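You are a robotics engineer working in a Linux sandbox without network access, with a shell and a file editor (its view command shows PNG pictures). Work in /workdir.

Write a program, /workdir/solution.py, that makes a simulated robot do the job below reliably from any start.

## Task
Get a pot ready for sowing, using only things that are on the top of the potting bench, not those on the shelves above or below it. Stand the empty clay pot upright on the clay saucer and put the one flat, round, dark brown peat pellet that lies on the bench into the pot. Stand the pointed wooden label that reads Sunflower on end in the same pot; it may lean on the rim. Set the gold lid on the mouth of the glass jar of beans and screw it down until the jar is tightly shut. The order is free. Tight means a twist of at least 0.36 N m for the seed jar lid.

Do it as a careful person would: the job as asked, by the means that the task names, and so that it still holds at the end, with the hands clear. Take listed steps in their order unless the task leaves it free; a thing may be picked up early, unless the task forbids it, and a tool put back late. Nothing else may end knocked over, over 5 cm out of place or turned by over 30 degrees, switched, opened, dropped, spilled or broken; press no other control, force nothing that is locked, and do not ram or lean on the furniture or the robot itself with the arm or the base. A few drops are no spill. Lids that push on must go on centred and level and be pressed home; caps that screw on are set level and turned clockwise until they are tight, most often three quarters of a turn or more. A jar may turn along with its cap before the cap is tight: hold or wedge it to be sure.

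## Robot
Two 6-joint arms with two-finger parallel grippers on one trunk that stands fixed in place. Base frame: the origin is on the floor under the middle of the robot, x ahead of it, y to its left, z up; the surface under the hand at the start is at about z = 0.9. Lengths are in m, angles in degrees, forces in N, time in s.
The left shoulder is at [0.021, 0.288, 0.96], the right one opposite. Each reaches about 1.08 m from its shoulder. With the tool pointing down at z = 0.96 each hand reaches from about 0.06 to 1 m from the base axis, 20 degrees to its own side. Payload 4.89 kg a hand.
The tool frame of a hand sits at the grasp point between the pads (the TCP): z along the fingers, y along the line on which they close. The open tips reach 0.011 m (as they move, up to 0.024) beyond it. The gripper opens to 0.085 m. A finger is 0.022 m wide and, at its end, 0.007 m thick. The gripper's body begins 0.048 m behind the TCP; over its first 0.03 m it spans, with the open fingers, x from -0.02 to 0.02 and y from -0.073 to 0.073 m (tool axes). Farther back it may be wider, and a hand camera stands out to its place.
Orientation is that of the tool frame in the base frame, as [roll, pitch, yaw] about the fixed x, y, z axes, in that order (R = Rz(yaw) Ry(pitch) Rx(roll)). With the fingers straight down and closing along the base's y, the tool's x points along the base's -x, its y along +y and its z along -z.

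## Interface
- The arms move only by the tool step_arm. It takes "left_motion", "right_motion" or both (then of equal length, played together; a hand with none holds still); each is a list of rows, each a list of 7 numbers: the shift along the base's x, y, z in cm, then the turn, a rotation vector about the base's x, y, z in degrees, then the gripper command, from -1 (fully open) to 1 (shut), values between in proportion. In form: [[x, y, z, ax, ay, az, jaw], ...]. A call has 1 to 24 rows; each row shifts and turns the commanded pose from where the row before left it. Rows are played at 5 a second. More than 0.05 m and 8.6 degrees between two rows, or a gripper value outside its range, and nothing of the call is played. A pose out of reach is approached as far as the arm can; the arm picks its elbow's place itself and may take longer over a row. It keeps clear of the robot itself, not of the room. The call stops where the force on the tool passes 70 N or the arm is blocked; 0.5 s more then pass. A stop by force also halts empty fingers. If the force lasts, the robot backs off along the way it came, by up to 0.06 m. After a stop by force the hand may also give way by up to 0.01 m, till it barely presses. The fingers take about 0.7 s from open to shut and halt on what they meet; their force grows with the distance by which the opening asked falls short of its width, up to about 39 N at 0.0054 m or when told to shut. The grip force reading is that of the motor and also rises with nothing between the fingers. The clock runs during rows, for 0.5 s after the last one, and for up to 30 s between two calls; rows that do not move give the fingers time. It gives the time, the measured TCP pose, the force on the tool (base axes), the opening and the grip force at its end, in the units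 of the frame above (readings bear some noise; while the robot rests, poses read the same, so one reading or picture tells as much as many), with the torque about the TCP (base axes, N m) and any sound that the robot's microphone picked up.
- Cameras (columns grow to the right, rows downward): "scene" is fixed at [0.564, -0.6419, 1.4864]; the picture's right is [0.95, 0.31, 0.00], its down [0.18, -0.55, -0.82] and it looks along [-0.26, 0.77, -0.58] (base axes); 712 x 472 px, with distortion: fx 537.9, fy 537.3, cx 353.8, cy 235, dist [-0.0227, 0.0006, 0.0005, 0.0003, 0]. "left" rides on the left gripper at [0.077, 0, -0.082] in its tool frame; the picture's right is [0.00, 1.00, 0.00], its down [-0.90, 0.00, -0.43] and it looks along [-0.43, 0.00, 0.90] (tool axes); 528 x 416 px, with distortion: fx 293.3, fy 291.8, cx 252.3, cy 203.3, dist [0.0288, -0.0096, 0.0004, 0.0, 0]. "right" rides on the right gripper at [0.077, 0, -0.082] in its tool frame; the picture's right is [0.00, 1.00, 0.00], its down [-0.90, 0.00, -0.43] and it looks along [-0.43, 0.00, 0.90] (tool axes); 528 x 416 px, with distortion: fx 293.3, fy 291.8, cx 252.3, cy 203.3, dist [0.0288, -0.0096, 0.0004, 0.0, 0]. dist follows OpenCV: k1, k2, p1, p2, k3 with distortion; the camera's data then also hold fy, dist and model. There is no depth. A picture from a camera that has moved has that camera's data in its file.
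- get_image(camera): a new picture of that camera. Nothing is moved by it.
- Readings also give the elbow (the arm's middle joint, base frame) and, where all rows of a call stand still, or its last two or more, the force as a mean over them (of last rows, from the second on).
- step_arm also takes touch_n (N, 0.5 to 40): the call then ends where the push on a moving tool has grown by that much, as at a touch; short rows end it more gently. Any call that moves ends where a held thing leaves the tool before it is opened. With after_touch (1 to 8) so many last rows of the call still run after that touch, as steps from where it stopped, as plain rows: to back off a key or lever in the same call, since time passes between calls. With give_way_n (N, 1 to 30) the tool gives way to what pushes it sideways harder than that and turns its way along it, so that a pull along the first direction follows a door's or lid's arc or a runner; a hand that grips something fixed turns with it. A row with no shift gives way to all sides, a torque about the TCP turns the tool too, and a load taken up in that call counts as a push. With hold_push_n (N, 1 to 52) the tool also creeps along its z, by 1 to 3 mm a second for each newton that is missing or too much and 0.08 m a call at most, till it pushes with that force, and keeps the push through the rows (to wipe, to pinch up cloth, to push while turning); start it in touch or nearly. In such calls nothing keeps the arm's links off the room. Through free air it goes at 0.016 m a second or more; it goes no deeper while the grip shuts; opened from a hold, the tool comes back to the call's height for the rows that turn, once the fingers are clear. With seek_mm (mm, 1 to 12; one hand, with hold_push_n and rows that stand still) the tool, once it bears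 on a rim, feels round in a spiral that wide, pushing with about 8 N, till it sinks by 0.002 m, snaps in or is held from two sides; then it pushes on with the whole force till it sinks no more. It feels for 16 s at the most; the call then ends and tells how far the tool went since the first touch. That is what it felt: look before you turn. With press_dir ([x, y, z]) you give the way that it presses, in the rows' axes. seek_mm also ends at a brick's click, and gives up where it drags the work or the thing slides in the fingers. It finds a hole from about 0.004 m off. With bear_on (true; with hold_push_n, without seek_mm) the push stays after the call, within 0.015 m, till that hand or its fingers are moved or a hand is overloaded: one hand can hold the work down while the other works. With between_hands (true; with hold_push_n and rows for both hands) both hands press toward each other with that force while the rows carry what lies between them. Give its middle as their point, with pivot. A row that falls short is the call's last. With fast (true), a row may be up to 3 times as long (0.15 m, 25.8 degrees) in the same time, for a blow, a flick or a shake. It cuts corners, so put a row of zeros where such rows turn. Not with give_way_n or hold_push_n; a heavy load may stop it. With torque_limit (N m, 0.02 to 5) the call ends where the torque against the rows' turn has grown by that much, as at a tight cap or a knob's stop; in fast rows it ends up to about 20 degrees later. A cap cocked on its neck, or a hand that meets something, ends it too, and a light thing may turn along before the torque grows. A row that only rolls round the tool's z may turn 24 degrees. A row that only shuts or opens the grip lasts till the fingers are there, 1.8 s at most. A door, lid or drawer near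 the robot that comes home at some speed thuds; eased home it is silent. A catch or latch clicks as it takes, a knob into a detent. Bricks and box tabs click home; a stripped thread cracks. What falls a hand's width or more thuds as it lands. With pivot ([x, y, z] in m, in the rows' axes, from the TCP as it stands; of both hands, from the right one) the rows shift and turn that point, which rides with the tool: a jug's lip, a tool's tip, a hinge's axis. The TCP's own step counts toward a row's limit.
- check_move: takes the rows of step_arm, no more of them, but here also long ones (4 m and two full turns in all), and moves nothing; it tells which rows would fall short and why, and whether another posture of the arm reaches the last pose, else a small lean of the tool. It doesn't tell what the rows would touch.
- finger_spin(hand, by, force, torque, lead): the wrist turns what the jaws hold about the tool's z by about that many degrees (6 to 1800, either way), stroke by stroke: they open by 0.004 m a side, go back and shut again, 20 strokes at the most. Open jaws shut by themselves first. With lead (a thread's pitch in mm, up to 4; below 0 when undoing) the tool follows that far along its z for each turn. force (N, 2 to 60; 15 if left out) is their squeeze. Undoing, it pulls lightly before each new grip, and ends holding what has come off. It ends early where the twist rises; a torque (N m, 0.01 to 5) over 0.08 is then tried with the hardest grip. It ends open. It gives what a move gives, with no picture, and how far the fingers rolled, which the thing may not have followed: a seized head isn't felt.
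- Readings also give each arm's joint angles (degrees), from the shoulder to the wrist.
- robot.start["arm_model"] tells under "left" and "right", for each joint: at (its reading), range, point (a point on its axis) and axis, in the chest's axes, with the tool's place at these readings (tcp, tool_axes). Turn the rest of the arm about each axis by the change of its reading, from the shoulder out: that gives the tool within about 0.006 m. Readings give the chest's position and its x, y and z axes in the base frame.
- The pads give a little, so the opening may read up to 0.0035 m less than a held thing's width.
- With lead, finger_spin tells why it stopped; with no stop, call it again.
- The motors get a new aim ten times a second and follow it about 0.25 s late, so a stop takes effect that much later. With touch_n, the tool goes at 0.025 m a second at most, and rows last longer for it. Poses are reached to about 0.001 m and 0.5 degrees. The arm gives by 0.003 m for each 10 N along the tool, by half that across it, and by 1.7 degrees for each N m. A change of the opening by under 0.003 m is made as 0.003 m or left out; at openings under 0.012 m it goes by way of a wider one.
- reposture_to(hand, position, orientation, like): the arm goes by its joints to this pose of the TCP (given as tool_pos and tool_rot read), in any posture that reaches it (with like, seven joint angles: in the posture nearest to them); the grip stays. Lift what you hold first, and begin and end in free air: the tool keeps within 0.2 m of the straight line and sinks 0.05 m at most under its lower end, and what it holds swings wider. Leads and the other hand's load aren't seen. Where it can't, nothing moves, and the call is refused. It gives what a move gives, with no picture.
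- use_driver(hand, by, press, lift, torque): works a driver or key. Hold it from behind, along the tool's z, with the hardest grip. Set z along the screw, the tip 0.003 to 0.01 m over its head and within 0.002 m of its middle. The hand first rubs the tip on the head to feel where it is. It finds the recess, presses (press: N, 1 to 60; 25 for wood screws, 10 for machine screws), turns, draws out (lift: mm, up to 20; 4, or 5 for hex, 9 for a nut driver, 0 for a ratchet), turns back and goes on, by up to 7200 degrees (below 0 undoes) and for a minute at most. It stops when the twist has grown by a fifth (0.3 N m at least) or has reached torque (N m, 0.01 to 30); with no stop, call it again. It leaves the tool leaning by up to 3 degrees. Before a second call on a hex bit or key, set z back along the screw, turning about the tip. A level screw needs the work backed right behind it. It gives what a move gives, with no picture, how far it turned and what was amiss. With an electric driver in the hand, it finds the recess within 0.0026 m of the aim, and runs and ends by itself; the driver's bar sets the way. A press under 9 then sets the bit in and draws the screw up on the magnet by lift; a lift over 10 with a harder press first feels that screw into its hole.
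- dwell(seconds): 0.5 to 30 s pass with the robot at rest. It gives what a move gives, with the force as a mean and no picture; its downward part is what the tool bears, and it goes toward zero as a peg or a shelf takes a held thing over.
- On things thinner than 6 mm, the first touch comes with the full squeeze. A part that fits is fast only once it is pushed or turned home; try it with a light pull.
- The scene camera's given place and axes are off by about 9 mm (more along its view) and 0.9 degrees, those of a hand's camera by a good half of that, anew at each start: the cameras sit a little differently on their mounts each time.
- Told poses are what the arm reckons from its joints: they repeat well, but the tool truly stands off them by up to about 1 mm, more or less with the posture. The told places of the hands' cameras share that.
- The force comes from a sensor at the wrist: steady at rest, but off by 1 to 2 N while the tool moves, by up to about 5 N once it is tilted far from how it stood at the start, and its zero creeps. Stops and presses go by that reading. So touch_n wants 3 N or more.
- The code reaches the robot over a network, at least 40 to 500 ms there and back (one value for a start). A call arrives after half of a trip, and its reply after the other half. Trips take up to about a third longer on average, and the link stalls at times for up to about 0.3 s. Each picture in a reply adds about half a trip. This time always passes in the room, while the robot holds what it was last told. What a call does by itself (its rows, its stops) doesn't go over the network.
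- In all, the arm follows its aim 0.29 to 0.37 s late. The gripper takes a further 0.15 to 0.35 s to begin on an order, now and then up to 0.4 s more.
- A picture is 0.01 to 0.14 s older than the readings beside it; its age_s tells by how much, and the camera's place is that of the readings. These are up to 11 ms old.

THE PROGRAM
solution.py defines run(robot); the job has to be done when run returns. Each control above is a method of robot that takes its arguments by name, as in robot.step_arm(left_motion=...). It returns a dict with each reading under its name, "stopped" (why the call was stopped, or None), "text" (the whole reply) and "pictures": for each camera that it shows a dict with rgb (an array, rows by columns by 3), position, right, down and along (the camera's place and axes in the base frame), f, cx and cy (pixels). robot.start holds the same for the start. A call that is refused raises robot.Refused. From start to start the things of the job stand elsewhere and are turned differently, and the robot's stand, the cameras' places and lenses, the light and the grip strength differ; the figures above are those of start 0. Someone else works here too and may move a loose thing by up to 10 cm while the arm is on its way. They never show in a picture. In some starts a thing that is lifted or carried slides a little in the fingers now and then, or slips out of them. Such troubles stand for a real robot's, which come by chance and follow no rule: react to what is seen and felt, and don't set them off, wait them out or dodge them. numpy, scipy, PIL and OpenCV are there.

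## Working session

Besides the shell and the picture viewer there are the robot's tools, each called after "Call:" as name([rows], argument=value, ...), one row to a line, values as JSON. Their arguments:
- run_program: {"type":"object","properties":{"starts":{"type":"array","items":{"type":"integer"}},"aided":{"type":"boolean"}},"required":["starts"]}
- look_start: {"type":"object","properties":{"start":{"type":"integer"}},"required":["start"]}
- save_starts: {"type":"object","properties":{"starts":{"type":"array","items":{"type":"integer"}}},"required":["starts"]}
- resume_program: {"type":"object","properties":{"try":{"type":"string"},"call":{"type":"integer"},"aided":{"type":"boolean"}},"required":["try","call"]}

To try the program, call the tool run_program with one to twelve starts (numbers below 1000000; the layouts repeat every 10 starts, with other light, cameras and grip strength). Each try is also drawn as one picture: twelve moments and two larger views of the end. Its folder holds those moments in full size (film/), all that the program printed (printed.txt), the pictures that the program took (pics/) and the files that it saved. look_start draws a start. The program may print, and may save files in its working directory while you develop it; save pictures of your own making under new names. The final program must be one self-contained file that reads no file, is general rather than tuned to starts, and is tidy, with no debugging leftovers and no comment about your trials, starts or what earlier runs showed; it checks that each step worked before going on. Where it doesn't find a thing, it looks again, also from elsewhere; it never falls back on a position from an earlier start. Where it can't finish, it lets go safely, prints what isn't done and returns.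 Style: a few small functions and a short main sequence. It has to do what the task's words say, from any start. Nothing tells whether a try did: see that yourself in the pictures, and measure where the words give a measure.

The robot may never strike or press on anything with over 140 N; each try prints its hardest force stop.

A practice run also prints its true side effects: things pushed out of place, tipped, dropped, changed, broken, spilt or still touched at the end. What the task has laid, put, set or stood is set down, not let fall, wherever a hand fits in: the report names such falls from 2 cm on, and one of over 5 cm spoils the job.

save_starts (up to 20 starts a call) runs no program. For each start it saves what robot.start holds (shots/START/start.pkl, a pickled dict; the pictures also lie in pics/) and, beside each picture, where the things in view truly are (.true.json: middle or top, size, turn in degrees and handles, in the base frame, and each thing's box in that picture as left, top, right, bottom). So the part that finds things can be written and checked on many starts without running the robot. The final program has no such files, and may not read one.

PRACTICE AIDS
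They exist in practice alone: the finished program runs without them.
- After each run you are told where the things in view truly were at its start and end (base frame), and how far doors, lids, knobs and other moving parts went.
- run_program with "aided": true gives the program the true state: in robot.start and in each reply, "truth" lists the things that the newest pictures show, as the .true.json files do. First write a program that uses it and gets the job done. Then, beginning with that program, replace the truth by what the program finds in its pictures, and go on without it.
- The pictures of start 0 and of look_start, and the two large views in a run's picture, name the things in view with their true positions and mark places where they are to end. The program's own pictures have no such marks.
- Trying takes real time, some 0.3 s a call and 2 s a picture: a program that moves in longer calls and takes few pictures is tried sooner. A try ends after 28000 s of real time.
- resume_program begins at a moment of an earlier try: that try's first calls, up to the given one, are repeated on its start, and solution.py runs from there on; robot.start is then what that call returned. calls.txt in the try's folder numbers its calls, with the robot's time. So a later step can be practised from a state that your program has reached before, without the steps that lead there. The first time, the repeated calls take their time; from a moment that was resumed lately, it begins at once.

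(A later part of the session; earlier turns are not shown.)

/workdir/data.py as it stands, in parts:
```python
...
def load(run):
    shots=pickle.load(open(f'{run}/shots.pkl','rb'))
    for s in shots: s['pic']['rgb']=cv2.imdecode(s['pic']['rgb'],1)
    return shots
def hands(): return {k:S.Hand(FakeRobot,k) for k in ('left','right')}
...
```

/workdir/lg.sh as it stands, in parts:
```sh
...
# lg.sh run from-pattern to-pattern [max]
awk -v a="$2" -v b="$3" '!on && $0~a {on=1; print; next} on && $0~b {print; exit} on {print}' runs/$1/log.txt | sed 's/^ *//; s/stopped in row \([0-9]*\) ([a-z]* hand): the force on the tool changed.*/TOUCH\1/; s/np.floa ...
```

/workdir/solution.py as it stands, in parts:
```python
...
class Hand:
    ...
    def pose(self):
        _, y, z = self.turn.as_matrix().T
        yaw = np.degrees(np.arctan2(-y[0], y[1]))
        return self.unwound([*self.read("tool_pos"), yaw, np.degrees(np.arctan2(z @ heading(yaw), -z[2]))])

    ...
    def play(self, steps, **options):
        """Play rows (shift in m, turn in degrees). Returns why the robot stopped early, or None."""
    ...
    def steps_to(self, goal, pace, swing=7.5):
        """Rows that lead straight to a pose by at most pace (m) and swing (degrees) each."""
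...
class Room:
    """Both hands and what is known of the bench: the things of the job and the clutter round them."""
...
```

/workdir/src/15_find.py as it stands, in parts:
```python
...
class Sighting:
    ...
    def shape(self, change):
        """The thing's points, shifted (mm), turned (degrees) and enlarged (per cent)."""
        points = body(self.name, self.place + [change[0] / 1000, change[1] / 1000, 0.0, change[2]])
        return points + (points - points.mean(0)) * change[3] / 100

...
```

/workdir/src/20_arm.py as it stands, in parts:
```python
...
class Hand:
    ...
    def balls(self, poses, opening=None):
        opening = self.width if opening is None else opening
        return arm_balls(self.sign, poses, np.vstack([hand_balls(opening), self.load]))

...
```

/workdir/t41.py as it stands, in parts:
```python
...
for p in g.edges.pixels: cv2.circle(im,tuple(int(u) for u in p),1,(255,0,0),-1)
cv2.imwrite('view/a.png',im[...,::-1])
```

Call:
run_program(starts=[100,101,102,103,104,105,106,107,108,109])

```text
start 100: the program ran to its end; ended at 380 s after 349 calls; force stops 0; side effects: none; picture: runs/032_start100/film.png
truly, at the start (base frame, m): clay pot middle [0.355, -0.059, 0.937], turned -105.0 degrees; clay saucer middle [0.583, -0.063, 0.907], turned 156.0 degrees; peat pellet middle [0.458, 0.039, 0.904], turned -153.0 degrees; plant label middle [0.401, -0.202, 0.901], turned -90.0 degrees; seed jar middle [0.547, 0.082, 0.944], turned -62.0 degrees; garden trowel middle [0.478, -0.38, 0.913], turned -172.0 degrees; seed jar lid middle [0.45, 0.25, 0.906], turned -180.0 degrees
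truly, at the end (base frame, m): clay pot middle [0.582, -0.063, 0.942], turned -110.0 degrees; clay saucer middle [0.583, -0.063, 0.907], turned 156.0 degrees; plant label middle [0.593, -0.061, 0.958], turned 11.0 degrees; seed jar middle [0.547, 0.083, 0.944], turned -62.0 degrees; garden trowel middle [0.478, -0.38, 0.913], turned -172.0 degrees; seedling tray middle [0.46, 0.47, 0.934], turned -180.0 degrees; seed pouch middle [0.43, -0.58, 0.901], its own corners [[0.467, -0.512, 0.9], [0.382, -0.519, 0.9], [0.393, -0.648, 0.9], [0.478, -0.641, 0.9]], 100% lying open; hand brush middle [0.52, -0.67, 0.939], turned -180.0 degrees; seed jar lid middle [0.547, 0.083, 0.985], turned -62.0 degrees
truly, parts that move: bag sealer press arm turns from -32 (shut) to 0 (open) degrees: -32 at the start, -32 to -32 on the way, -32 at the end; heat mat dial turns from -60 (shut) to 60 (open) degrees: -60 at the start, -60 to -60 on the way, -60 at the end
The lid is tight at 0.57 N m.
Done.

start 101: the program ran to its end; ended at 414 s after 350 calls; force stops 0; side effects: none; picture: runs/032_start101/film.png
truly, at the start (base frame, m): clay pot middle [0.319, -0.152, 0.937], turned -49.0 degrees; clay saucer middle [0.678, 0.051, 0.907], turned -108.0 degrees; peat pellet middle [0.601, -0.06, 0.904], turned -12.0 degrees; plant label middle [0.556, -0.304, 0.901], turned 149.0 degrees; seed jar middle [0.461, -0.095, 0.944], turned 11.0 degrees; plant label middle [0.718, -0.271, 1.361], turned -91.0 degrees; plant label middle [0.754, -0.271, 1.361], turned -87.0 degrees; plant label middle [0.747, -0.389, 1.361], turned -93.0 degrees; peat pellet middle [0.724, 0.058, 1.364], turned -90.0 degrees; plant label middle [0.786, -0.271, 1.361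], turned -89.0 degrees; plant label middle [0.783, -0.389, 1.361], turned -91.0 degrees; peat pellet middle [0.732, 0.009, 1.364], turned -94.0 degrees; plant label middle [0.82, -0.271, 1.361], turned -92.0 degrees; peat pellet middle [0.722, -0.039, 1.364], turned -92.0 degrees; peat pellet middle [0.776, 0.058, 1.364], turned -89.0 degrees; plant label middle [0.818, -0.389, 1.361], turned -94.0 degrees
truly, at the end (base frame, m): clay pot middle [0.677, 0.051, 0.942], turned -60.0 degrees; clay saucer middle [0.678, 0.051, 0.907], turned -108.0 degrees; plant label middle [0.672, 0.063, 0.96], turned 115.0 degrees; seed jar middle [0.461, -0.095, 0.944], turned 11.0 degrees; seedling tray middle [0.41, 0.42, 0.934], turned -180.0 degrees; garden trowel middle [0.428, -0.43, 0.913], turned -172.0 degrees; seed pouch middle [0.38, -0.63, 0.901], its own corners [[0.417, -0.562, 0.9], [0.332, -0.569, 0.9], [0.343, -0.698, 0.9], [0.428, -0.691, 0.9]], 100% lying open; seed jar lid middle [0.461, -0.095, 0.985], turned 90.0 degrees; seed chest radish drawer middle [0.368, -0.771, 1.158], slid to 0.0 (shut 0.0, open 0.125); seed chest thyme drawer middle [0.264, -0.771, 1.158], slid to 0.0 (shut 0.0, open 0.125); seed chest chili drawer middle [0.368, -0.771, 1.23], slid to 0.0 (shut 0.0, open 0.125); bag sealer press arm middle [0.654, -0.6, 1.065], turned to -32.0 degrees (shut -32.0, open 0.0); seed chest cosmos drawer middle [0.264, -0.771, 1.23], slid to 0.0 (shut 0.0, open 0.125); hand brush middle [0.47, -0.72, 0.939], turned -180.0 degrees; seed chest cornflower drawer middle [0.472, -0.771, 1.158], slid to 0.0 (shut 0.0, open 0.125); seed chest marigold drawer middle [0.368, -0.771, 1.302], slid to -0.0 (shut 0.0, open 0.125)
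truly, parts that move: seed chest thyme drawer slides from 0 (shut) to 125 (open) mm: 0 at the start, 0 to 0 on the way, 0 at the end; heat mat dial turns from -60 (shut) to 60 (open) degrees: -60 at the start, -60 to -60 on the way, -60 at the end; bag sealer press arm turns from -32 (shut) to 0 (open) degrees: -32 at the start, -32 to -32 on the way, -32 at the end; seed chest cosmos drawer slides from 0 (shut) to 125 (open) mm: 0 at the start, 0 to 0 on the way, 0 at the end; seed chest lavender drawer slides from 0 (shut) to 125 (open) mm: -0 at the start, -0 to -0 on the way, -0 at the end; seed chest radish drawer slides from 0 (shut) to 125 (open) mm: 0 at the start, 0 to 0 on the way, 0 at the end; seed chest chili drawer slides from 0 (shut) to 125 (open) mm: 0 at the start, 0 to 0 on the way, 0 at the end; seed chest cornflower drawer slides from 0 (shut) to 125 (open) mm: 0 at the start, 0 to 0 on the way, 0 at the end
The lid is tight at 0.55 N m.
Done.

start 102: the simulator could not run this start; take another

start 103: the program ran to its end; ended at 416 s after 379 calls; force stops 0; side effects: none; picture: runs/032_start103/film.png
truly, at the start (base frame, m): clay pot middle [0.414, -0.109, 0.937], turned 147.0 degrees; clay saucer middle [0.633, -0.019, 0.907], turned -17.0 degrees; peat pellet middle [0.482, -0.212, 0.904], turned -131.0 degrees; plant label middle [0.574, -0.244, 0.901], turned -110.0 degrees; seed jar middle [0.485, 0.026, 0.944], turned -142.0 degrees; seed jar lid middle [0.5, 0.25, 0.906], turned 180.0 degrees; peat pellet middle [0.824, 0.108, 1.364], turned -90.0 degrees; garden trowel middle [0.527, -0.381, 0.913], turned -172.0 degrees; peat pellet middle [0.832, 0.059, 1.364], turned -94.0 degrees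; peat pellet middle [0.822, 0.01, 1.364], turned -92.0 degrees; heat mat dial middle [0.762, 0.258, 0.94], turned to -60.0 degrees (shut -60.0, open 60.0)
truly, at the end (base frame, m): clay pot middle [0.631, -0.019, 0.942], turned 151.0 degrees; clay saucer middle [0.633, -0.019, 0.907], turned -17.0 degrees; plant label middle [0.644, -0.018, 0.959], turned 22.0 degrees; seed jar middle [0.485, 0.025, 0.944], turned -141.0 degrees; garden trowel middle [0.527, -0.381, 0.913], turned -172.0 degrees; seedling tray middle [0.51, 0.47, 0.934], turned 180.0 degrees; seed pouch middle [0.48, -0.58, 0.901], its own corners [[0.516, -0.512, 0.9], [0.432, -0.519, 0.9], [0.443, -0.649, 0.9], [0.528, -0.641, 0.9]], 100% lying open; hand brush middle [0.569, -0.67, 0.939], turned 180.0 degrees; seed jar lid middle [0.485, 0.025, 0.985], turned 129.0 degrees
truly, parts that move: heat mat dial turns from -60 (shut) to 60 (open) degrees: -60 at the start, -60 to -60 on the way, -60 at the end
The lid is tight at 0.56 N m.
Done.

start 104: the program ran to its end; ended at 423 s after 343 calls; force stops 0; side effects: none; picture: runs/032_start104/film.png
truly, at the start (base frame, m): clay pot middle [0.351, -0.097, 0.937], turned -2.0 degrees; clay saucer middle [0.596, -0.189, 0.907], turned 29.0 degrees; peat pellet middle [0.381, -0.175, 0.904], turned -76.0 degrees; plant label middle [0.376, -0.326, 0.901], turned 177.0 degrees; seed jar middle [0.519, -0.017, 0.944], turned 128.0 degrees; bag sealer press arm middle [0.704, -0.6, 1.065], turned to -32.0 degrees (shut -32.0, open 0.0); garden trowel middle [0.478, -0.43, 0.913], turned -172.0 degrees; seed chest cornflower drawer middle [0.522, -0.771, 1.158], slid to 0.0 (shut 0.0, open 0.125); seed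 chest lettuce drawer middle [0.626, -0.771, 1.23], slid to 0.0 (shut 0.0, open 0.125); seed chest parsley drawer middle [0.626, -0.771, 1.158], slid to 0.0 (shut 0.0, open 0.125); bag sealer middle [0.71, -0.54, 0.945], turned 180.0 degrees; seed chest radish drawer middle [0.418, -0.771, 1.158], slid to 0.0 (shut 0.0, open 0.125); seed jar lid middle [0.45, 0.2, 0.906], turned -180.0 degrees; seed pouch middle [0.43, -0.63, 0.901], its own corners [[0.467, -0.562, 0.9], [0.382, -0.569, 0.9], [0.393, -0.698, 0.9], [0.478, -0.691, 0.9]], 100% lying open; hand brush middle [0.52, -0.72, 0.939], turned -180.0 degrees; seed chest thyme drawer middle [0.314, -0.771, 1.158], slid to 0.0 (shut 0.0, open 0.125)
truly, at the end (base frame, m): clay pot middle [0.597, -0.19, 0.942], turned -10.0 degrees; clay saucer middle [0.596, -0.189, 0.907], turned 29.0 degrees; plant label middle [0.607, -0.194, 0.958], turned -13.0 degrees; seed jar middle [0.518, -0.016, 0.944], turned 129.0 degrees; seedling tray middle [0.46, 0.42, 0.934], turned -180.0 degrees; garden trowel middle [0.478, -0.43, 0.913], turned -172.0 degrees; seed pouch middle [0.43, -0.63, 0.901], its own corners [[0.467, -0.562, 0.9], [0.382, -0.569, 0.9], [0.393, -0.698, 0.9], [0.478, -0.691, 0.9]], 100% lying open; seed chest thyme drawer middle [0.314, -0.771, 1.158], slid to 0.0 (shut 0.0, open 0.125); seed chest radish drawer middle [0.418, -0.771, 1.158], slid to 0.0 (shut 0.0, open 0.125); hand brush middle [0.52, -0.72, 0.939], turned -180.0 degrees; seed chest cornflower drawer middle [0.522, -0.771, 1.158], slid to 0.0 (shut 0.0, open 0.125); bag sealer press arm middle [0.704, -0.6, 1.065], turned to -32.0 degrees (shut -32.0, open 0.0)
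truly, parts that move: bag sealer press arm turns from -32 (shut) to 0 (open) degrees: -32 at the start, -32 to -32 on the way, -32 at the end; seed chest cornflower drawer slides from 0 (shut) to 125 (open) mm: 0 at the start, 0 to 0 on the way, 0 at the end; seed chest lettuce drawer slides from 0 (shut) to 125 (open) mm: 0 at the start, 0 to 0 on the way, 0 at the end; seed chest parsley drawer slides from 0 (shut) to 125 (open) mm: 0 at the start, 0 to 0 on the way, 0 at the end; seed chest radish drawer slides from 0 (shut) to 125 (open) mm: 0 at the start, 0 to 0 on the way, 0 at the end; seed chest thyme drawer slides from 0 (shut) to 125 (open) mm: 0 at the start, 0 to 0 on the way, 0 at the end; heat mat dial turns from -60 (shut) to 60 (open) degrees: -60 at the start, -60 to -60 on the way, -60 at the end
The lid is tight at 0.59 N m.
Done.

start 105: the program ran to its end; ended at 435 s after 409 calls; force stops 0; side effects: none; picture: runs/032_start105/film.png
truly, at the start (base frame, m): clay pot middle [0.394, -0.115, 0.937], turned -115.0 degrees; clay saucer middle [0.592, -0.043, 0.907], turned 3.0 degrees; peat pellet middle [0.467, 0.079, 0.904], turned -149.0 degrees; plant label middle [0.388, -0.222, 0.901], turned 136.0 degrees; seed jar middle [0.559, 0.086, 0.944], turned 109.0 degrees; seed jar lid middle [0.45, 0.25, 0.906], turned 180.0 degrees; heat mat dial middle [0.712, 0.258, 0.94], turned to -60.0 degrees (shut -60.0, open 60.0); seedling tray middle [0.46, 0.47, 0.934], turned 180.0 degrees; heat mat middle [0.73, 0.397, 0.916], turned -90.0 degrees; garden trowel middle [0.477, -0.381, 0.913], turned -172.0 degrees
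truly, at the end (base frame, m): clay pot middle [0.591, -0.042, 0.942], turned -110.0 degrees; clay saucer middle [0.592, -0.043, 0.907], turned 3.0 degrees; plant label middle [0.603, -0.045, 0.959], turned 3.0 degrees; seed jar middle [0.558, 0.088, 0.944], turned 110.0 degrees; garden trowel middle [0.477, -0.381, 0.913], turned -172.0 degrees; seedling tray middle [0.46, 0.47, 0.934], turned 180.0 degrees; seed pouch middle [0.43, -0.58, 0.901], its own corners [[0.466, -0.512, 0.9], [0.382, -0.519, 0.9], [0.393, -0.649, 0.9], [0.478, -0.641, 0.9]], 100% lying open; hand brush middle [0.519, -0.67, 0.939], turned 180.0 degrees; seed jar lid middle [0.558, 0.088, 0.985], turned 3.0 degrees
truly, parts that move: heat mat dial turns from -60 (shut) to 60 (open) degrees: -60 at the start, -60 to -60 on the way, -60 at the end; bag sealer press arm turns from -32 (shut) to 0 (open) degrees: -32 at the start, -32 to -32 on the way, -32 at the end
Setback: the lid does not sit on the jar
The lid is tight at 0.58 N m.
Done.

start 106: the program ran to its end; ended at 482 s after 417 calls; force stops 0; side effects: none; picture: runs/032_start106/film.png
truly, at the start (base frame, m): clay pot middle [0.395, -0.245, 0.937], turned -134.0 degrees; clay saucer middle [0.41, 0.038, 0.907], turned 81.0 degrees; peat pellet middle [0.583, -0.199, 0.904], turned 142.0 degrees; plant label middle [0.641, -0.284, 0.901], turned 88.0 degrees; seed jar middle [0.582, 0.135, 0.944], turned 107.0 degrees; seed jar lid middle [0.45, 0.25, 0.906], turned 180.0 degrees; heat mat dial middle [0.712, 0.258, 0.94], turned to -60.0 degrees (shut -60.0, open 60.0); garden trowel middle [0.477, -0.381, 0.913], turned -172.0 degrees; seedling tray middle [0.46, 0.47, 0.934],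 turned 180.0 degrees; heat mat middle [0.73, 0.397, 0.916], turned -90.0 degrees
truly, at the end (base frame, m): clay pot middle [0.41, 0.037, 0.942], turned -120.0 degrees; clay saucer middle [0.41, 0.038, 0.907], turned 81.0 degrees; peat pellet middle [0.41, 0.035, 0.915], turned 155.0 degrees; plant label middle [0.422, 0.045, 0.961], turned 46.0 degrees; seed jar middle [0.58, 0.135, 0.944], turned 107.0 degrees; garden trowel middle [0.477, -0.381, 0.913], turned -172.0 degrees; seedling tray middle [0.46, 0.47, 0.934], turned 180.0 degrees; seed chest thyme drawer middle [0.314, -0.722, 1.158], slid to 0.0 (shut 0.0, open 0.125); seed pouch middle [0.43, -0.58, 0.901], its own corners [[0.466, -0.512, 0.9], [0.382, -0.519, 0.9], [0.393, -0.649, 0.9], [0.478, -0.641, 0.9]], 100% lying open; seed chest cosmos drawer middle [0.314, -0.722, 1.23], slid to -0.0 (shut 0.0, open 0.125); seed chest radish drawer middle [0.418, -0.722, 1.158], slid to 0.0 (shut 0.0, open 0.125); seed chest chili drawer middle [0.418, -0.722, 1.23], slid to 0.0 (shut 0.0, open 0.125); seed chest lavender drawer middle [0.314, -0.722, 1.302], slid to -0.0 (shut 0.0, open 0.125); seed chest marigold drawer middle [0.418, -0.722, 1.302], slid to -0.0 (shut 0.0, open 0.125); hand brush middle [0.519, -0.67, 0.939], turned 180.0 degrees; seed chest cornflower drawer middle [0.522, -0.722, 1.158], slid to 0.0 (shut 0.0, open 0.125)
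truly, parts that move: heat mat dial turns from -60 (shut) to 60 (open) degrees: -60 at the start, -60 to -60 on the way, -60 at the end; seed chest thyme drawer slides from 0 (shut) to 125 (open) mm: 0 at the start, 0 to 0 on the way, 0 at the end; seed chest cosmos drawer slides from 0 (shut) to 125 (open) mm: -0 at the start, -0 to -0 on the way, -0 at the end; seed chest radish drawer slides from 0 (shut) to 125 (open) mm: 0 at the start, 0 to 0 on the way, 0 at the end; seed chest chili drawer slides from 0 (shut) to 125 (open) mm: 0 at the start, 0 to 0 on the way, 0 at the end; seed chest marigold drawer slides from 0 (shut) to 125 (open) mm: -0 at the start, -0 to -0 on the way, -0 at the end; seed chest cornflower drawer slides from 0 (shut) to 125 (open) mm: 0 at the start, 0 to 0 on the way, 0 at the end; seed chest sunflower drawer slides from 0 (shut) to 125 (open) mm: -0 at the start, -0 to -0 on the way, -0 at the end
The lid is tight at 0.56 N m.
Setback: stopped in row 14 (right hand): the held thing left the tool; the commanded pose is now the measured one
Done.

start 107: the program ran to its end; ended at 497 s after 364 calls; force stops 0; side effects: none; picture: runs/032_start107/film.png
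truly, at the start (base frame, m): clay pot middle [0.485, 0.014, 0.937], turned 160.0 degrees; clay saucer middle [0.62, -0.03, 0.907], turned 180.0 degrees; peat pellet middle [0.385, -0.2, 0.904], turned -119.0 degrees; plant label middle [0.494, -0.152, 0.901], turned 71.0 degrees; seed jar middle [0.652, 0.165, 0.944], turned -50.0 degrees; plant label middle [0.768, -0.171, 1.361], turned -91.0 degrees; seed jar lid middle [0.45, 0.3, 0.906], turned 180.0 degrees; garden trowel middle [0.477, -0.331, 0.913], turned -172.0 degrees; peat pellet middle [0.774, 0.158, 1.364], turned -90.0 degrees; plant label middle [0.804, -0.171, 1.361], turned -87.0 degrees; peat pellet middle [0.782, 0.109, 1.364], turned -94.0 degrees; peat pellet middle [0.772, 0.06, 1.364], turned -92.0 degrees; peat pellet middle [0.826, 0.158, 1.364], turned -89.0 degrees; peat pellet middle [0.831, 0.109, 1.364], turned -93.0 degrees; heat mat dial middle [0.712, 0.308, 0.94], turned to -60.0 degrees (shut -60.0, open 60.0); peat pellet middle [0.825, 0.06, 1.364], turned -93.0 degrees
truly, at the end (base frame, m): clay pot middle [0.619, -0.03, 0.942], turned 160.0 degrees; clay saucer middle [0.62, -0.03, 0.907], turned 180.0 degrees; peat pellet middle [0.619, -0.031, 0.915], turned -109.0 degrees; plant label middle [0.632, -0.022, 0.961], turned 18.0 degrees; seed jar middle [0.653, 0.164, 0.944], turned -51.0 degrees; garden trowel middle [0.477, -0.331, 0.913], turned -172.0 degrees; seedling tray middle [0.46, 0.52, 0.934], turned 180.0 degrees; seed pouch middle [0.43, -0.53, 0.901], its own corners [[0.466, -0.462, 0.9], [0.382, -0.469, 0.9], [0.393, -0.599, 0.9], [0.478, -0.591, 0.9]], 100% lying open; hand brush middle [0.519, -0.62, 0.939], turned 180.0 degrees; seed jar lid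 middle [0.653, 0.164, 0.985], turned 29.0 degrees; heat mat dial middle [0.712, 0.308, 0.94], turned to -60.0 degrees (shut -60.0, open 60.0); bag sealer middle [0.71, -0.44, 0.945], turned 180.0 degrees
truly, parts that move: heat mat dial turns from -60 (shut) to 60 (open) degrees: -60 at the start, -60 to -60 on the way, -60 at the end; bag sealer press arm turns from -32 (shut) to 0 (open) degrees: -32 at the start, -32 to -32 on the way, -32 at the end
The lid is tight at 0.55 N m.
Done.

start 108: the program ran to its end; ended at 499 s after 370 calls; force stops 0; side effects: none; picture: runs/032_start108/film.png
truly, at the start (base frame, m): clay pot middle [0.44, -0.197, 0.937], turned 122.0 degrees; clay saucer middle [0.643, -0.198, 0.907], turned -9.0 degrees; peat pellet middle [0.595, -0.066, 0.904], turned -96.0 degrees; plant label middle [0.535, -0.239, 0.901], turned -82.0 degrees; seed jar middle [0.71, 0.093, 0.944], turned 107.0 degrees; seed jar lid middle [0.5, 0.25, 0.906], turned -180.0 degrees; peat pellet middle [0.824, 0.108, 1.364], turned -90.0 degrees; heat mat dial middle [0.762, 0.258, 0.94], turned to -60.0 degrees (shut -60.0, open 60.0); peat pellet middle [0.832, 0.059, 1.364], turned -94.0 degrees; peat pellet middle [0.822, 0.011, 1.364], turned -92.0 degrees; peat pellet middle [0.876, 0.108, 1.364], turned -89.0 degrees; seedling tray middle [0.51, 0.47, 0.934], turned -180.0 degrees; peat pellet middle [0.881, 0.059, 1.364], turned -93.0 degrees; heat mat middle [0.78, 0.398, 0.916], turned -90.0 degrees; peat pellet middle [0.875, 0.011, 1.364], turned -93.0 degrees
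truly, at the end (base frame, m): clay pot middle [0.64, -0.199, 0.942], turned 129.0 degrees; clay saucer middle [0.643, -0.198, 0.907], turned -9.0 degrees; peat pellet middle [0.641, -0.2, 0.915], turned -109.0 degrees; plant label middle [0.654, -0.204, 0.962], turned -20.0 degrees; seed jar middle [0.71, 0.094, 0.944], turned 107.0 degrees; garden trowel middle [0.528, -0.38, 0.913], turned -172.0 degrees; seedling tray middle [0.51, 0.47, 0.934], turned -180.0 degrees; seed pouch middle [0.48, -0.58, 0.901], its own corners [[0.517, -0.512, 0.9], [0.432, -0.519, 0.9], [0.443, -0.648, 0.9], [0.528, -0.641, 0.9]], 100% lying open; hand brush middle [0.57, -0.67, 0.939], turned -180.0 degrees
truly, parts that move: heat mat dial turns from -60 (shut) to 60 (open) degrees: -60 at the start, -60 to -60 on the way, -60 at the end
Setback: stopped in row 1 (left hand): the arm was blocked; the commanded pose is now the measured one
The lid is tight at 0.55 N m.
Done.

start 109: the program ran to its end; ended at 493 s after 373 calls; force stops 0; side effects: none; picture: runs/032_start109/film.png
truly, at the start (base frame, m): clay pot middle [0.419, -0.111, 0.937], turned 23.0 degrees; clay saucer middle [0.577, -0.174, 0.907], turned -16.0 degrees; peat pellet middle [0.544, -0.026, 0.904], turned 71.0 degrees; plant label middle [0.582, -0.328, 0.901], turned -17.0 degrees; seed jar middle [0.756, 0.086, 0.944], turned 175.0 degrees; plant label middle [0.768, -0.271, 1.361], turned -91.0 degrees; plant label middle [0.797, -0.389, 1.361], turned -93.0 degrees; seed jar lid middle [0.45, 0.2, 0.906], turned -180.0 degrees; plant label middle [0.804, -0.271, 1.361], turned -87.0 degrees; heat mat dial middle [0.712, 0.208, 0.94], turned to -60.0 degrees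 (shut -60.0, open 60.0); garden trowel middle [0.478, -0.43, 0.913], turned -172.0 degrees; bag sealer press arm middle [0.704, -0.6, 1.065], turned to -32.0 degrees (shut -32.0, open 0.0); plant label middle [0.833, -0.389, 1.361], turned -91.0 degrees; plant label middle [0.836, -0.271, 1.361], turned -89.0 degrees; peat pellet middle [0.774, 0.058, 1.364], turned -90.0 degrees; plant label middle [0.868, -0.389, 1.361], turned -94.0 degrees
truly, at the end (base frame, m): clay pot middle [0.579, -0.175, 0.942], turned 30.0 degrees; clay saucer middle [0.577, -0.174, 0.907], turned -16.0 degrees; peat pellet middle [0.58, -0.175, 0.915], turned 68.0 degrees; plant label middle [0.593, -0.176, 0.961], turned 1.0 degrees; seed jar middle [0.755, 0.087, 0.944], turned 175.0 degrees; seedling tray middle [0.46, 0.42, 0.934], turned -180.0 degrees; garden trowel middle [0.478, -0.43, 0.913], turned -172.0 degrees; seed pouch middle [0.43, -0.63, 0.901], its own corners [[0.467, -0.562, 0.9], [0.382, -0.569, 0.9], [0.393, -0.698, 0.9], [0.478, -0.691, 0.9]], 100% lying open; hand brush middle [0.52, -0.72, 0.939], turned -180.0 degrees; bag sealer press arm middle [0.704, -0.6, 1.065], turned to -32.0 degrees (shut -32.0, open 0.0)
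truly, parts that move: heat mat dial turns from -60 (shut) to 60 (open) degrees: -60 at the start, -60 to -60 on the way, -60 at the end; bag sealer press arm turns from -32 (shut) to 0 (open) degrees: -32 at the start, -32 to -32 on the way, -32 at the end
The lid is tight at 0.56 N m.
Done.
```

```bash
cd /workdir && cat > t42.py <<'E'
import cv2,glob,sys,json,numpy as np,re
runs=sorted(glob.glob(sys.argv[1]+'*')); tiles=[]
for r in runs:
    pics=sorted(glob.glob(r+'/pics/*.png'),key=lambda f:int(f.split('/')[-1].split('_')[0]))
    film=sorted(glob.glob(r+'/film/*.png'))
    if not film or len(pics)<5: continue
    a=cv2.imread(pics[-1]); h,w=a.shape[:2]; a=cv2.resize(a[20:220,150:350],(220,220))
    b=cv2.imread(film[-1]); h,w=b.shape[:2]; b=cv2.resize(b[int(.18*h):int(.92*h),int(.42*w):int(.91*w)],(220,220),interpolation=cv2.INTER_AREA)
    t=np.hstack([a,b]); cv2.putText(t,r.split('start')[1],(4,16),0,0.6,(0,255,255),2); tiles.append(t)
while len(tiles)%3: tiles.append(tiles[0]*0)
cv2.imwrite('view/a.png',np.vstack([np.hstack(tiles[i:i+3]) for i in range(0,len(tiles),3)]))
E
python3 t42.py runs/032_; grep -B8 -A3 "blocked" runs/024_start58/log.txt | grep -v image | sed 's/^ *//; s/np.float64//g; s/  */ /g' | cut -c1-170 | head -16
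```

```text
> plan_screwing
= (<<run_path>.Hand object at 0x7f3eedb4a510>, (40.0), array([ 0.6981, 0.0916, 0.942 , 20. , 52. ]))
#178 t205 r n3 [ 0.623 -0.2335 1.0227] [-0.1 -1.8] w 0.0853 F [-0.2, -0.2, 0.7] Tz 0.0 
#180 t207 r n5 [ 0.4609 -0.3289 1.0935] [-8.8 -0.8] w 0.0853 F [0.4, 0.5, -0.2] Tz 0.0 
#182 t209 r n4 [ 0.3401 -0.4001 1.1599] [0.2 0.3] w 0.0853 F [0.7, 0.0, 0.5] Tz -0.01 
> locate jar (-12.0, 0.058)
#184 t213 l n3 [0.4247 0.3308 1.1572] [8. 0.2] w 0.0853 F [-0.9, -0.1, -0.2] Tz -0.01 
#186 t215 l n7 [0.6213 0.1542 1.0268] [23.8 -0. ] w 0.0853 F [-0.7, -0.1, 0.6] Tz 0.0 
#188 t217 l n4 [0.7651 0.0979 1.0225] [ 0.7 -11.8] w 0.0853 F [0.4, -0.5, 0.3] Tz -0.01 stopped in row 4 (left hand): the arm was blocked; the commanded pose is now the m
! Setback stopped in row 4 (left hand): the arm was blocked; the commanded pose is now the measured one
! Setback stopped in row 4 (left hand): the arm was blocked; the commanded pose is now the measured one
> let_go
> let_go
> shut_jar
```

View /workdir/view/a.png

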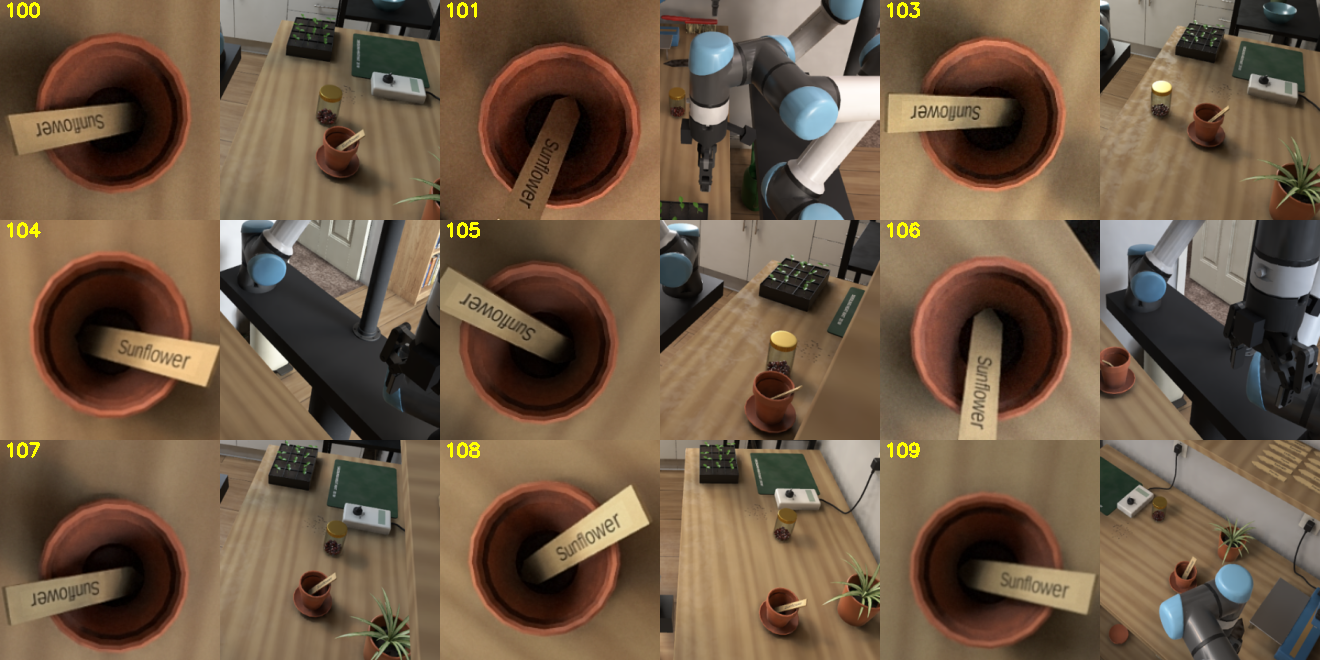

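```bash
cd /workdir && python3 - <<'E'
import json,glob
from data import *
for f in sorted(glob.glob('runs/032_start108/pics/*left.json')):
    d=json.load(open(f))
    if d['position'][0]>0.62: print(f.split('/')[-1],d['position'],d['along'])
H=hands(); h=H['left']
for p in ([0.768,0.093,1.022,0,-12],[0.764,0.113,1.022,20,-12],[0.71,0.151,1.022,90,-12],[0.71,0.093,1.022,0,0]):
    c,r,s=h.balls(np.array(p)); k=np.argsort(-(c[:,2]+r)*(c[:,0]+r>0.64))[:3]; print(p,round(float(s),3),[(int(i),c[i].round(3).tolist(),float(r[i])) for i in k])
import cv2
ims=[cv2.resize(cv2.imread(sorted(glob.glob(f'runs/032_start{s}/film/*.png'))[-1]),(600,400),interpolation=cv2.INTER_AREA) for s in (104,106)]
cv2.imwrite('view/a.png',np.hstack(ims))
E
grep -v -E "check_move|step_arm$" runs/032_start108/calls.txt | sed -n 38,48p; grep -n -i blocked runs/032_start108/calls.txt; ls runs/032_start108/pics | grep left.png | tr '\n' ' '
```

```text
233_left.json [0.6883, 0.1114, 1.12] [0.2304, 0.0035, -0.9731]
238_left.json [0.7107, 0.0947, 1.1171] [0.2252, -0.0388, -0.9736]
244_left.json [0.7102, 0.0948, 1.118] [0.1776, -0.1516, -0.9723]
247_left.json [0.7101, 0.0946, 1.118] [0.1776, -0.1516, -0.9723]
[0.768, 0.093, 1.022, 0, -12] 0.023 [(26, [0.754, 0.24, 1.279], 0.048), (24, [0.734, 0.158, 1.279], 0.048), (25, [0.744, 0.199, 1.279], 0.048)]
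[0.764, 0.113, 1.022, 20, -12] 0.038 [(26, [0.74, 0.274, 1.277], 0.048), (24, [0.723, 0.191, 1.277], 0.048), (25, [0.732, 0.233, 1.277], 0.048)]
[0.71, 0.151, 1.022, 90, -12] 0.037 [(7, [0.71, 0.205, 1.277], 0.041), (24, [0.616, 0.256, 1.256], 0.048), (26, [0.627, 0.34, 1.256], 0.048)]
[0.71, 0.093, 1.022, 0, 0] 0.039 [(7, [0.71, 0.093, 1.283], 0.041), (27, [0.596, 0.259, 1.272], 0.046), (26, [0.649, 0.243, 1.264], 0.048)]
135 158.9 s get_image
138 161.2 s get_image
140 162.7 s get_image
147 173.4 s get_image
154 179.3 s get_image
157 181.9 s get_image
160 184.2 s get_image
174 201.3 s get_image
189 219.9 s get_image
202 237.2 s get_image
207 241.4 s get_image
000_left.png 005_left.png 009_left.png 013_left.png 016_left.png 045_left.png 048_left.png 052_left.png 055_left.png 064_left.png 068_left.png 071_left.png 233_left.png 238_left.png 244_left.png 247_left.png 255_left.png 262_left.png 
```

View /workdir/view/a.png

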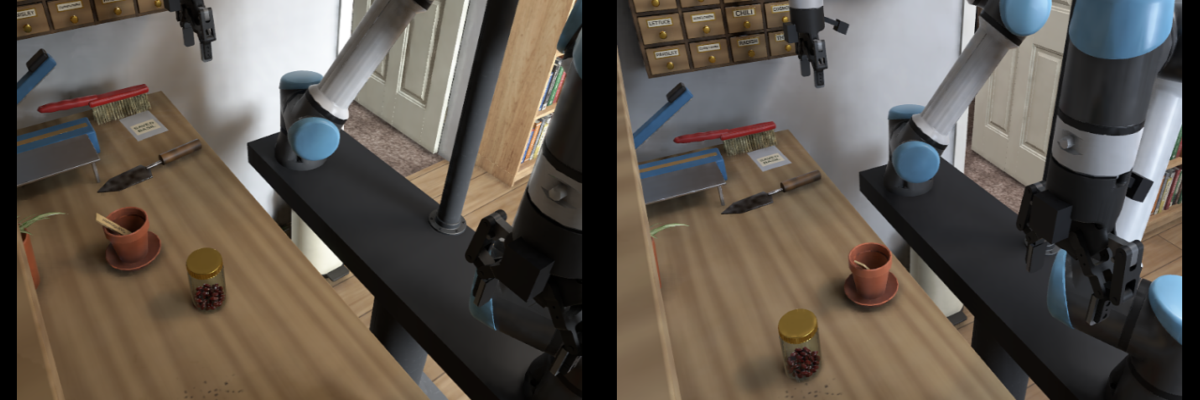

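```bash
cd /workdir && sed -n 230,238p runs/032_start108/calls.txt; cat > exp/p_shelf.py <<'E'


def run(robot):
    room = Room(robot)
    h = room.left
    print('start', h.pose.round(4))
    for x, y, yaw, tilt in ((0.768, 0.094, 0, -12), (0.71, 0.094, 0, 0), (0.754, 0.057, -40, -12)):
        h.play(h.steps_to([x, y, 1.008, yaw, tilt], 0.01))
        out = []
        for z in np.arange(1.011, 1.045, 0.003):
            stop = h.play(h.steps_to([x, y, z, yaw, tilt], 0.004))
            out.append((round(z, 3), round(float(h.pose[2]), 4)))
            if stop or z - h.pose[2] > 0.003:
                break
        c, r, _ = h.balls(h.pose)
        print((x, y, yaw, tilt), [(float(a), b) for a, b in out[-3:]], (stop or '')[:60], 'model top', (c[:, 2] + r)[c[:, 0] + r > 0.74].max().round(4))
        h.play(h.steps_to([x, y, 1.008, yaw, tilt], 0.01))
E
cat src/*.py exp/p_shelf.py > solution.py
```

```text
230 274.8 s step_arm
231 275.1 s check_move
232 276.2 s step_arm
233 278.7 s step_arm
234 281.1 s step_arm
235 281.4 s check_move
236 283.0 s step_arm
237 283.8 s check_move
238 285.7 s step_arm
```

Call:
resume_program(try="032_start108", call=233, aided=true)

```text
start 108: the program ran to its end; ended at 331 s after 32 calls; force stops 1, the hardest at 82 N; side effects: bean jar is still touched; picture: runs/033_start108/film.png
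truly, at the start (base frame, m): clay pot middle [0.44, -0.197, 0.937], turned 122.0 degrees; clay saucer middle [0.643, -0.198, 0.907], turned -9.0 degrees; peat pellet middle [0.595, -0.066, 0.904], turned -96.0 degrees; plant label middle [0.535, -0.239, 0.901], turned -82.0 degrees; seed jar middle [0.71, 0.093, 0.944], turned 107.0 degrees; seed jar lid middle [0.5, 0.25, 0.906], turned -180.0 degrees; peat pellet middle [0.824, 0.108, 1.364], turned -90.0 degrees; heat mat dial middle [0.762, 0.258, 0.94], turned to -60.0 degrees (shut -60.0, open 60.0); peat pellet middle [0.832, 0.059, 1.364], turned -94.0 degrees; peat pellet middle [0.822, 0.011, 1.364], turned -92.0 degrees; peat pellet middle [0.876, 0.108, 1.364], turned -89.0 degrees; seedling tray middle [0.51, 0.47, 0.934], turned -180.0 degrees; peat pellet middle [0.881, 0.059, 1.364], turned -93.0 degrees; heat mat middle [0.78, 0.398, 0.916], turned -90.0 degrees; peat pellet middle [0.875, 0.011, 1.364], turned -93.0 degrees
truly, at the end (base frame, m): clay pot middle [0.64, -0.199, 0.942], turned 129.0 degrees; clay saucer middle [0.643, -0.198, 0.907], turned -9.0 degrees; peat pellet middle [0.641, -0.2, 0.915], turned -109.0 degrees; plant label middle [0.535, -0.239, 0.901], turned -82.0 degrees; seed jar middle [0.731, 0.075, 0.949], turned 105.0 degrees; heat mat dial middle [0.762, 0.258, 0.94], turned to -60.0 degrees (shut -60.0, open 60.0); heat mat cord middle [0.956, 0.213, 0.954]; spider plant middle [0.839, -0.173, 0.975], turned -180.0 degrees; heat mat middle [0.78, 0.398, 0.916], turned -90.0 degrees; seed jar lid middle [0.5, 0.25, 0.906], turned -180.0 degrees; heat mat plug middle [0.99, 0.2, 1.1], turned -90.0 degrees; peat pellet middle [0.832, 0.059, 1.364], turned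 -94.0 degrees; peat pellet middle [0.822, 0.011, 1.364], turned -92.0 degrees; peat pellet middle [0.824, 0.108, 1.364], turned -90.0 degrees; peat pellet middle [0.881, 0.059, 1.364], turned -93.0 degrees; peat pellet middle [0.875, 0.011, 1.364], turned -93.0 degrees
truly, parts that move: heat mat dial turns from -60 (shut) to 60 (open) degrees: -60 at the start, -60 to -60 on the way, -60 at the end
start [ 0.5006  0.2509  0.9225 40.2    -0.1   ]
(0.768, 0.094, 0, -12) [(1.02, 1.0192), (1.023, 1.0205), (1.026, 1.0202)]  model top 1.3259
(0.71, 0.094, 0, 0) [(1.038, 1.0373), (1.041, 1.0403), (1.044, 1.0433)]  model top 1.3453
(0.754, 0.057, -40, -12) [(1.023, 1.0225), (1.026, 1.0258), (1.029, 1.0253)]  model top 1.3302
```

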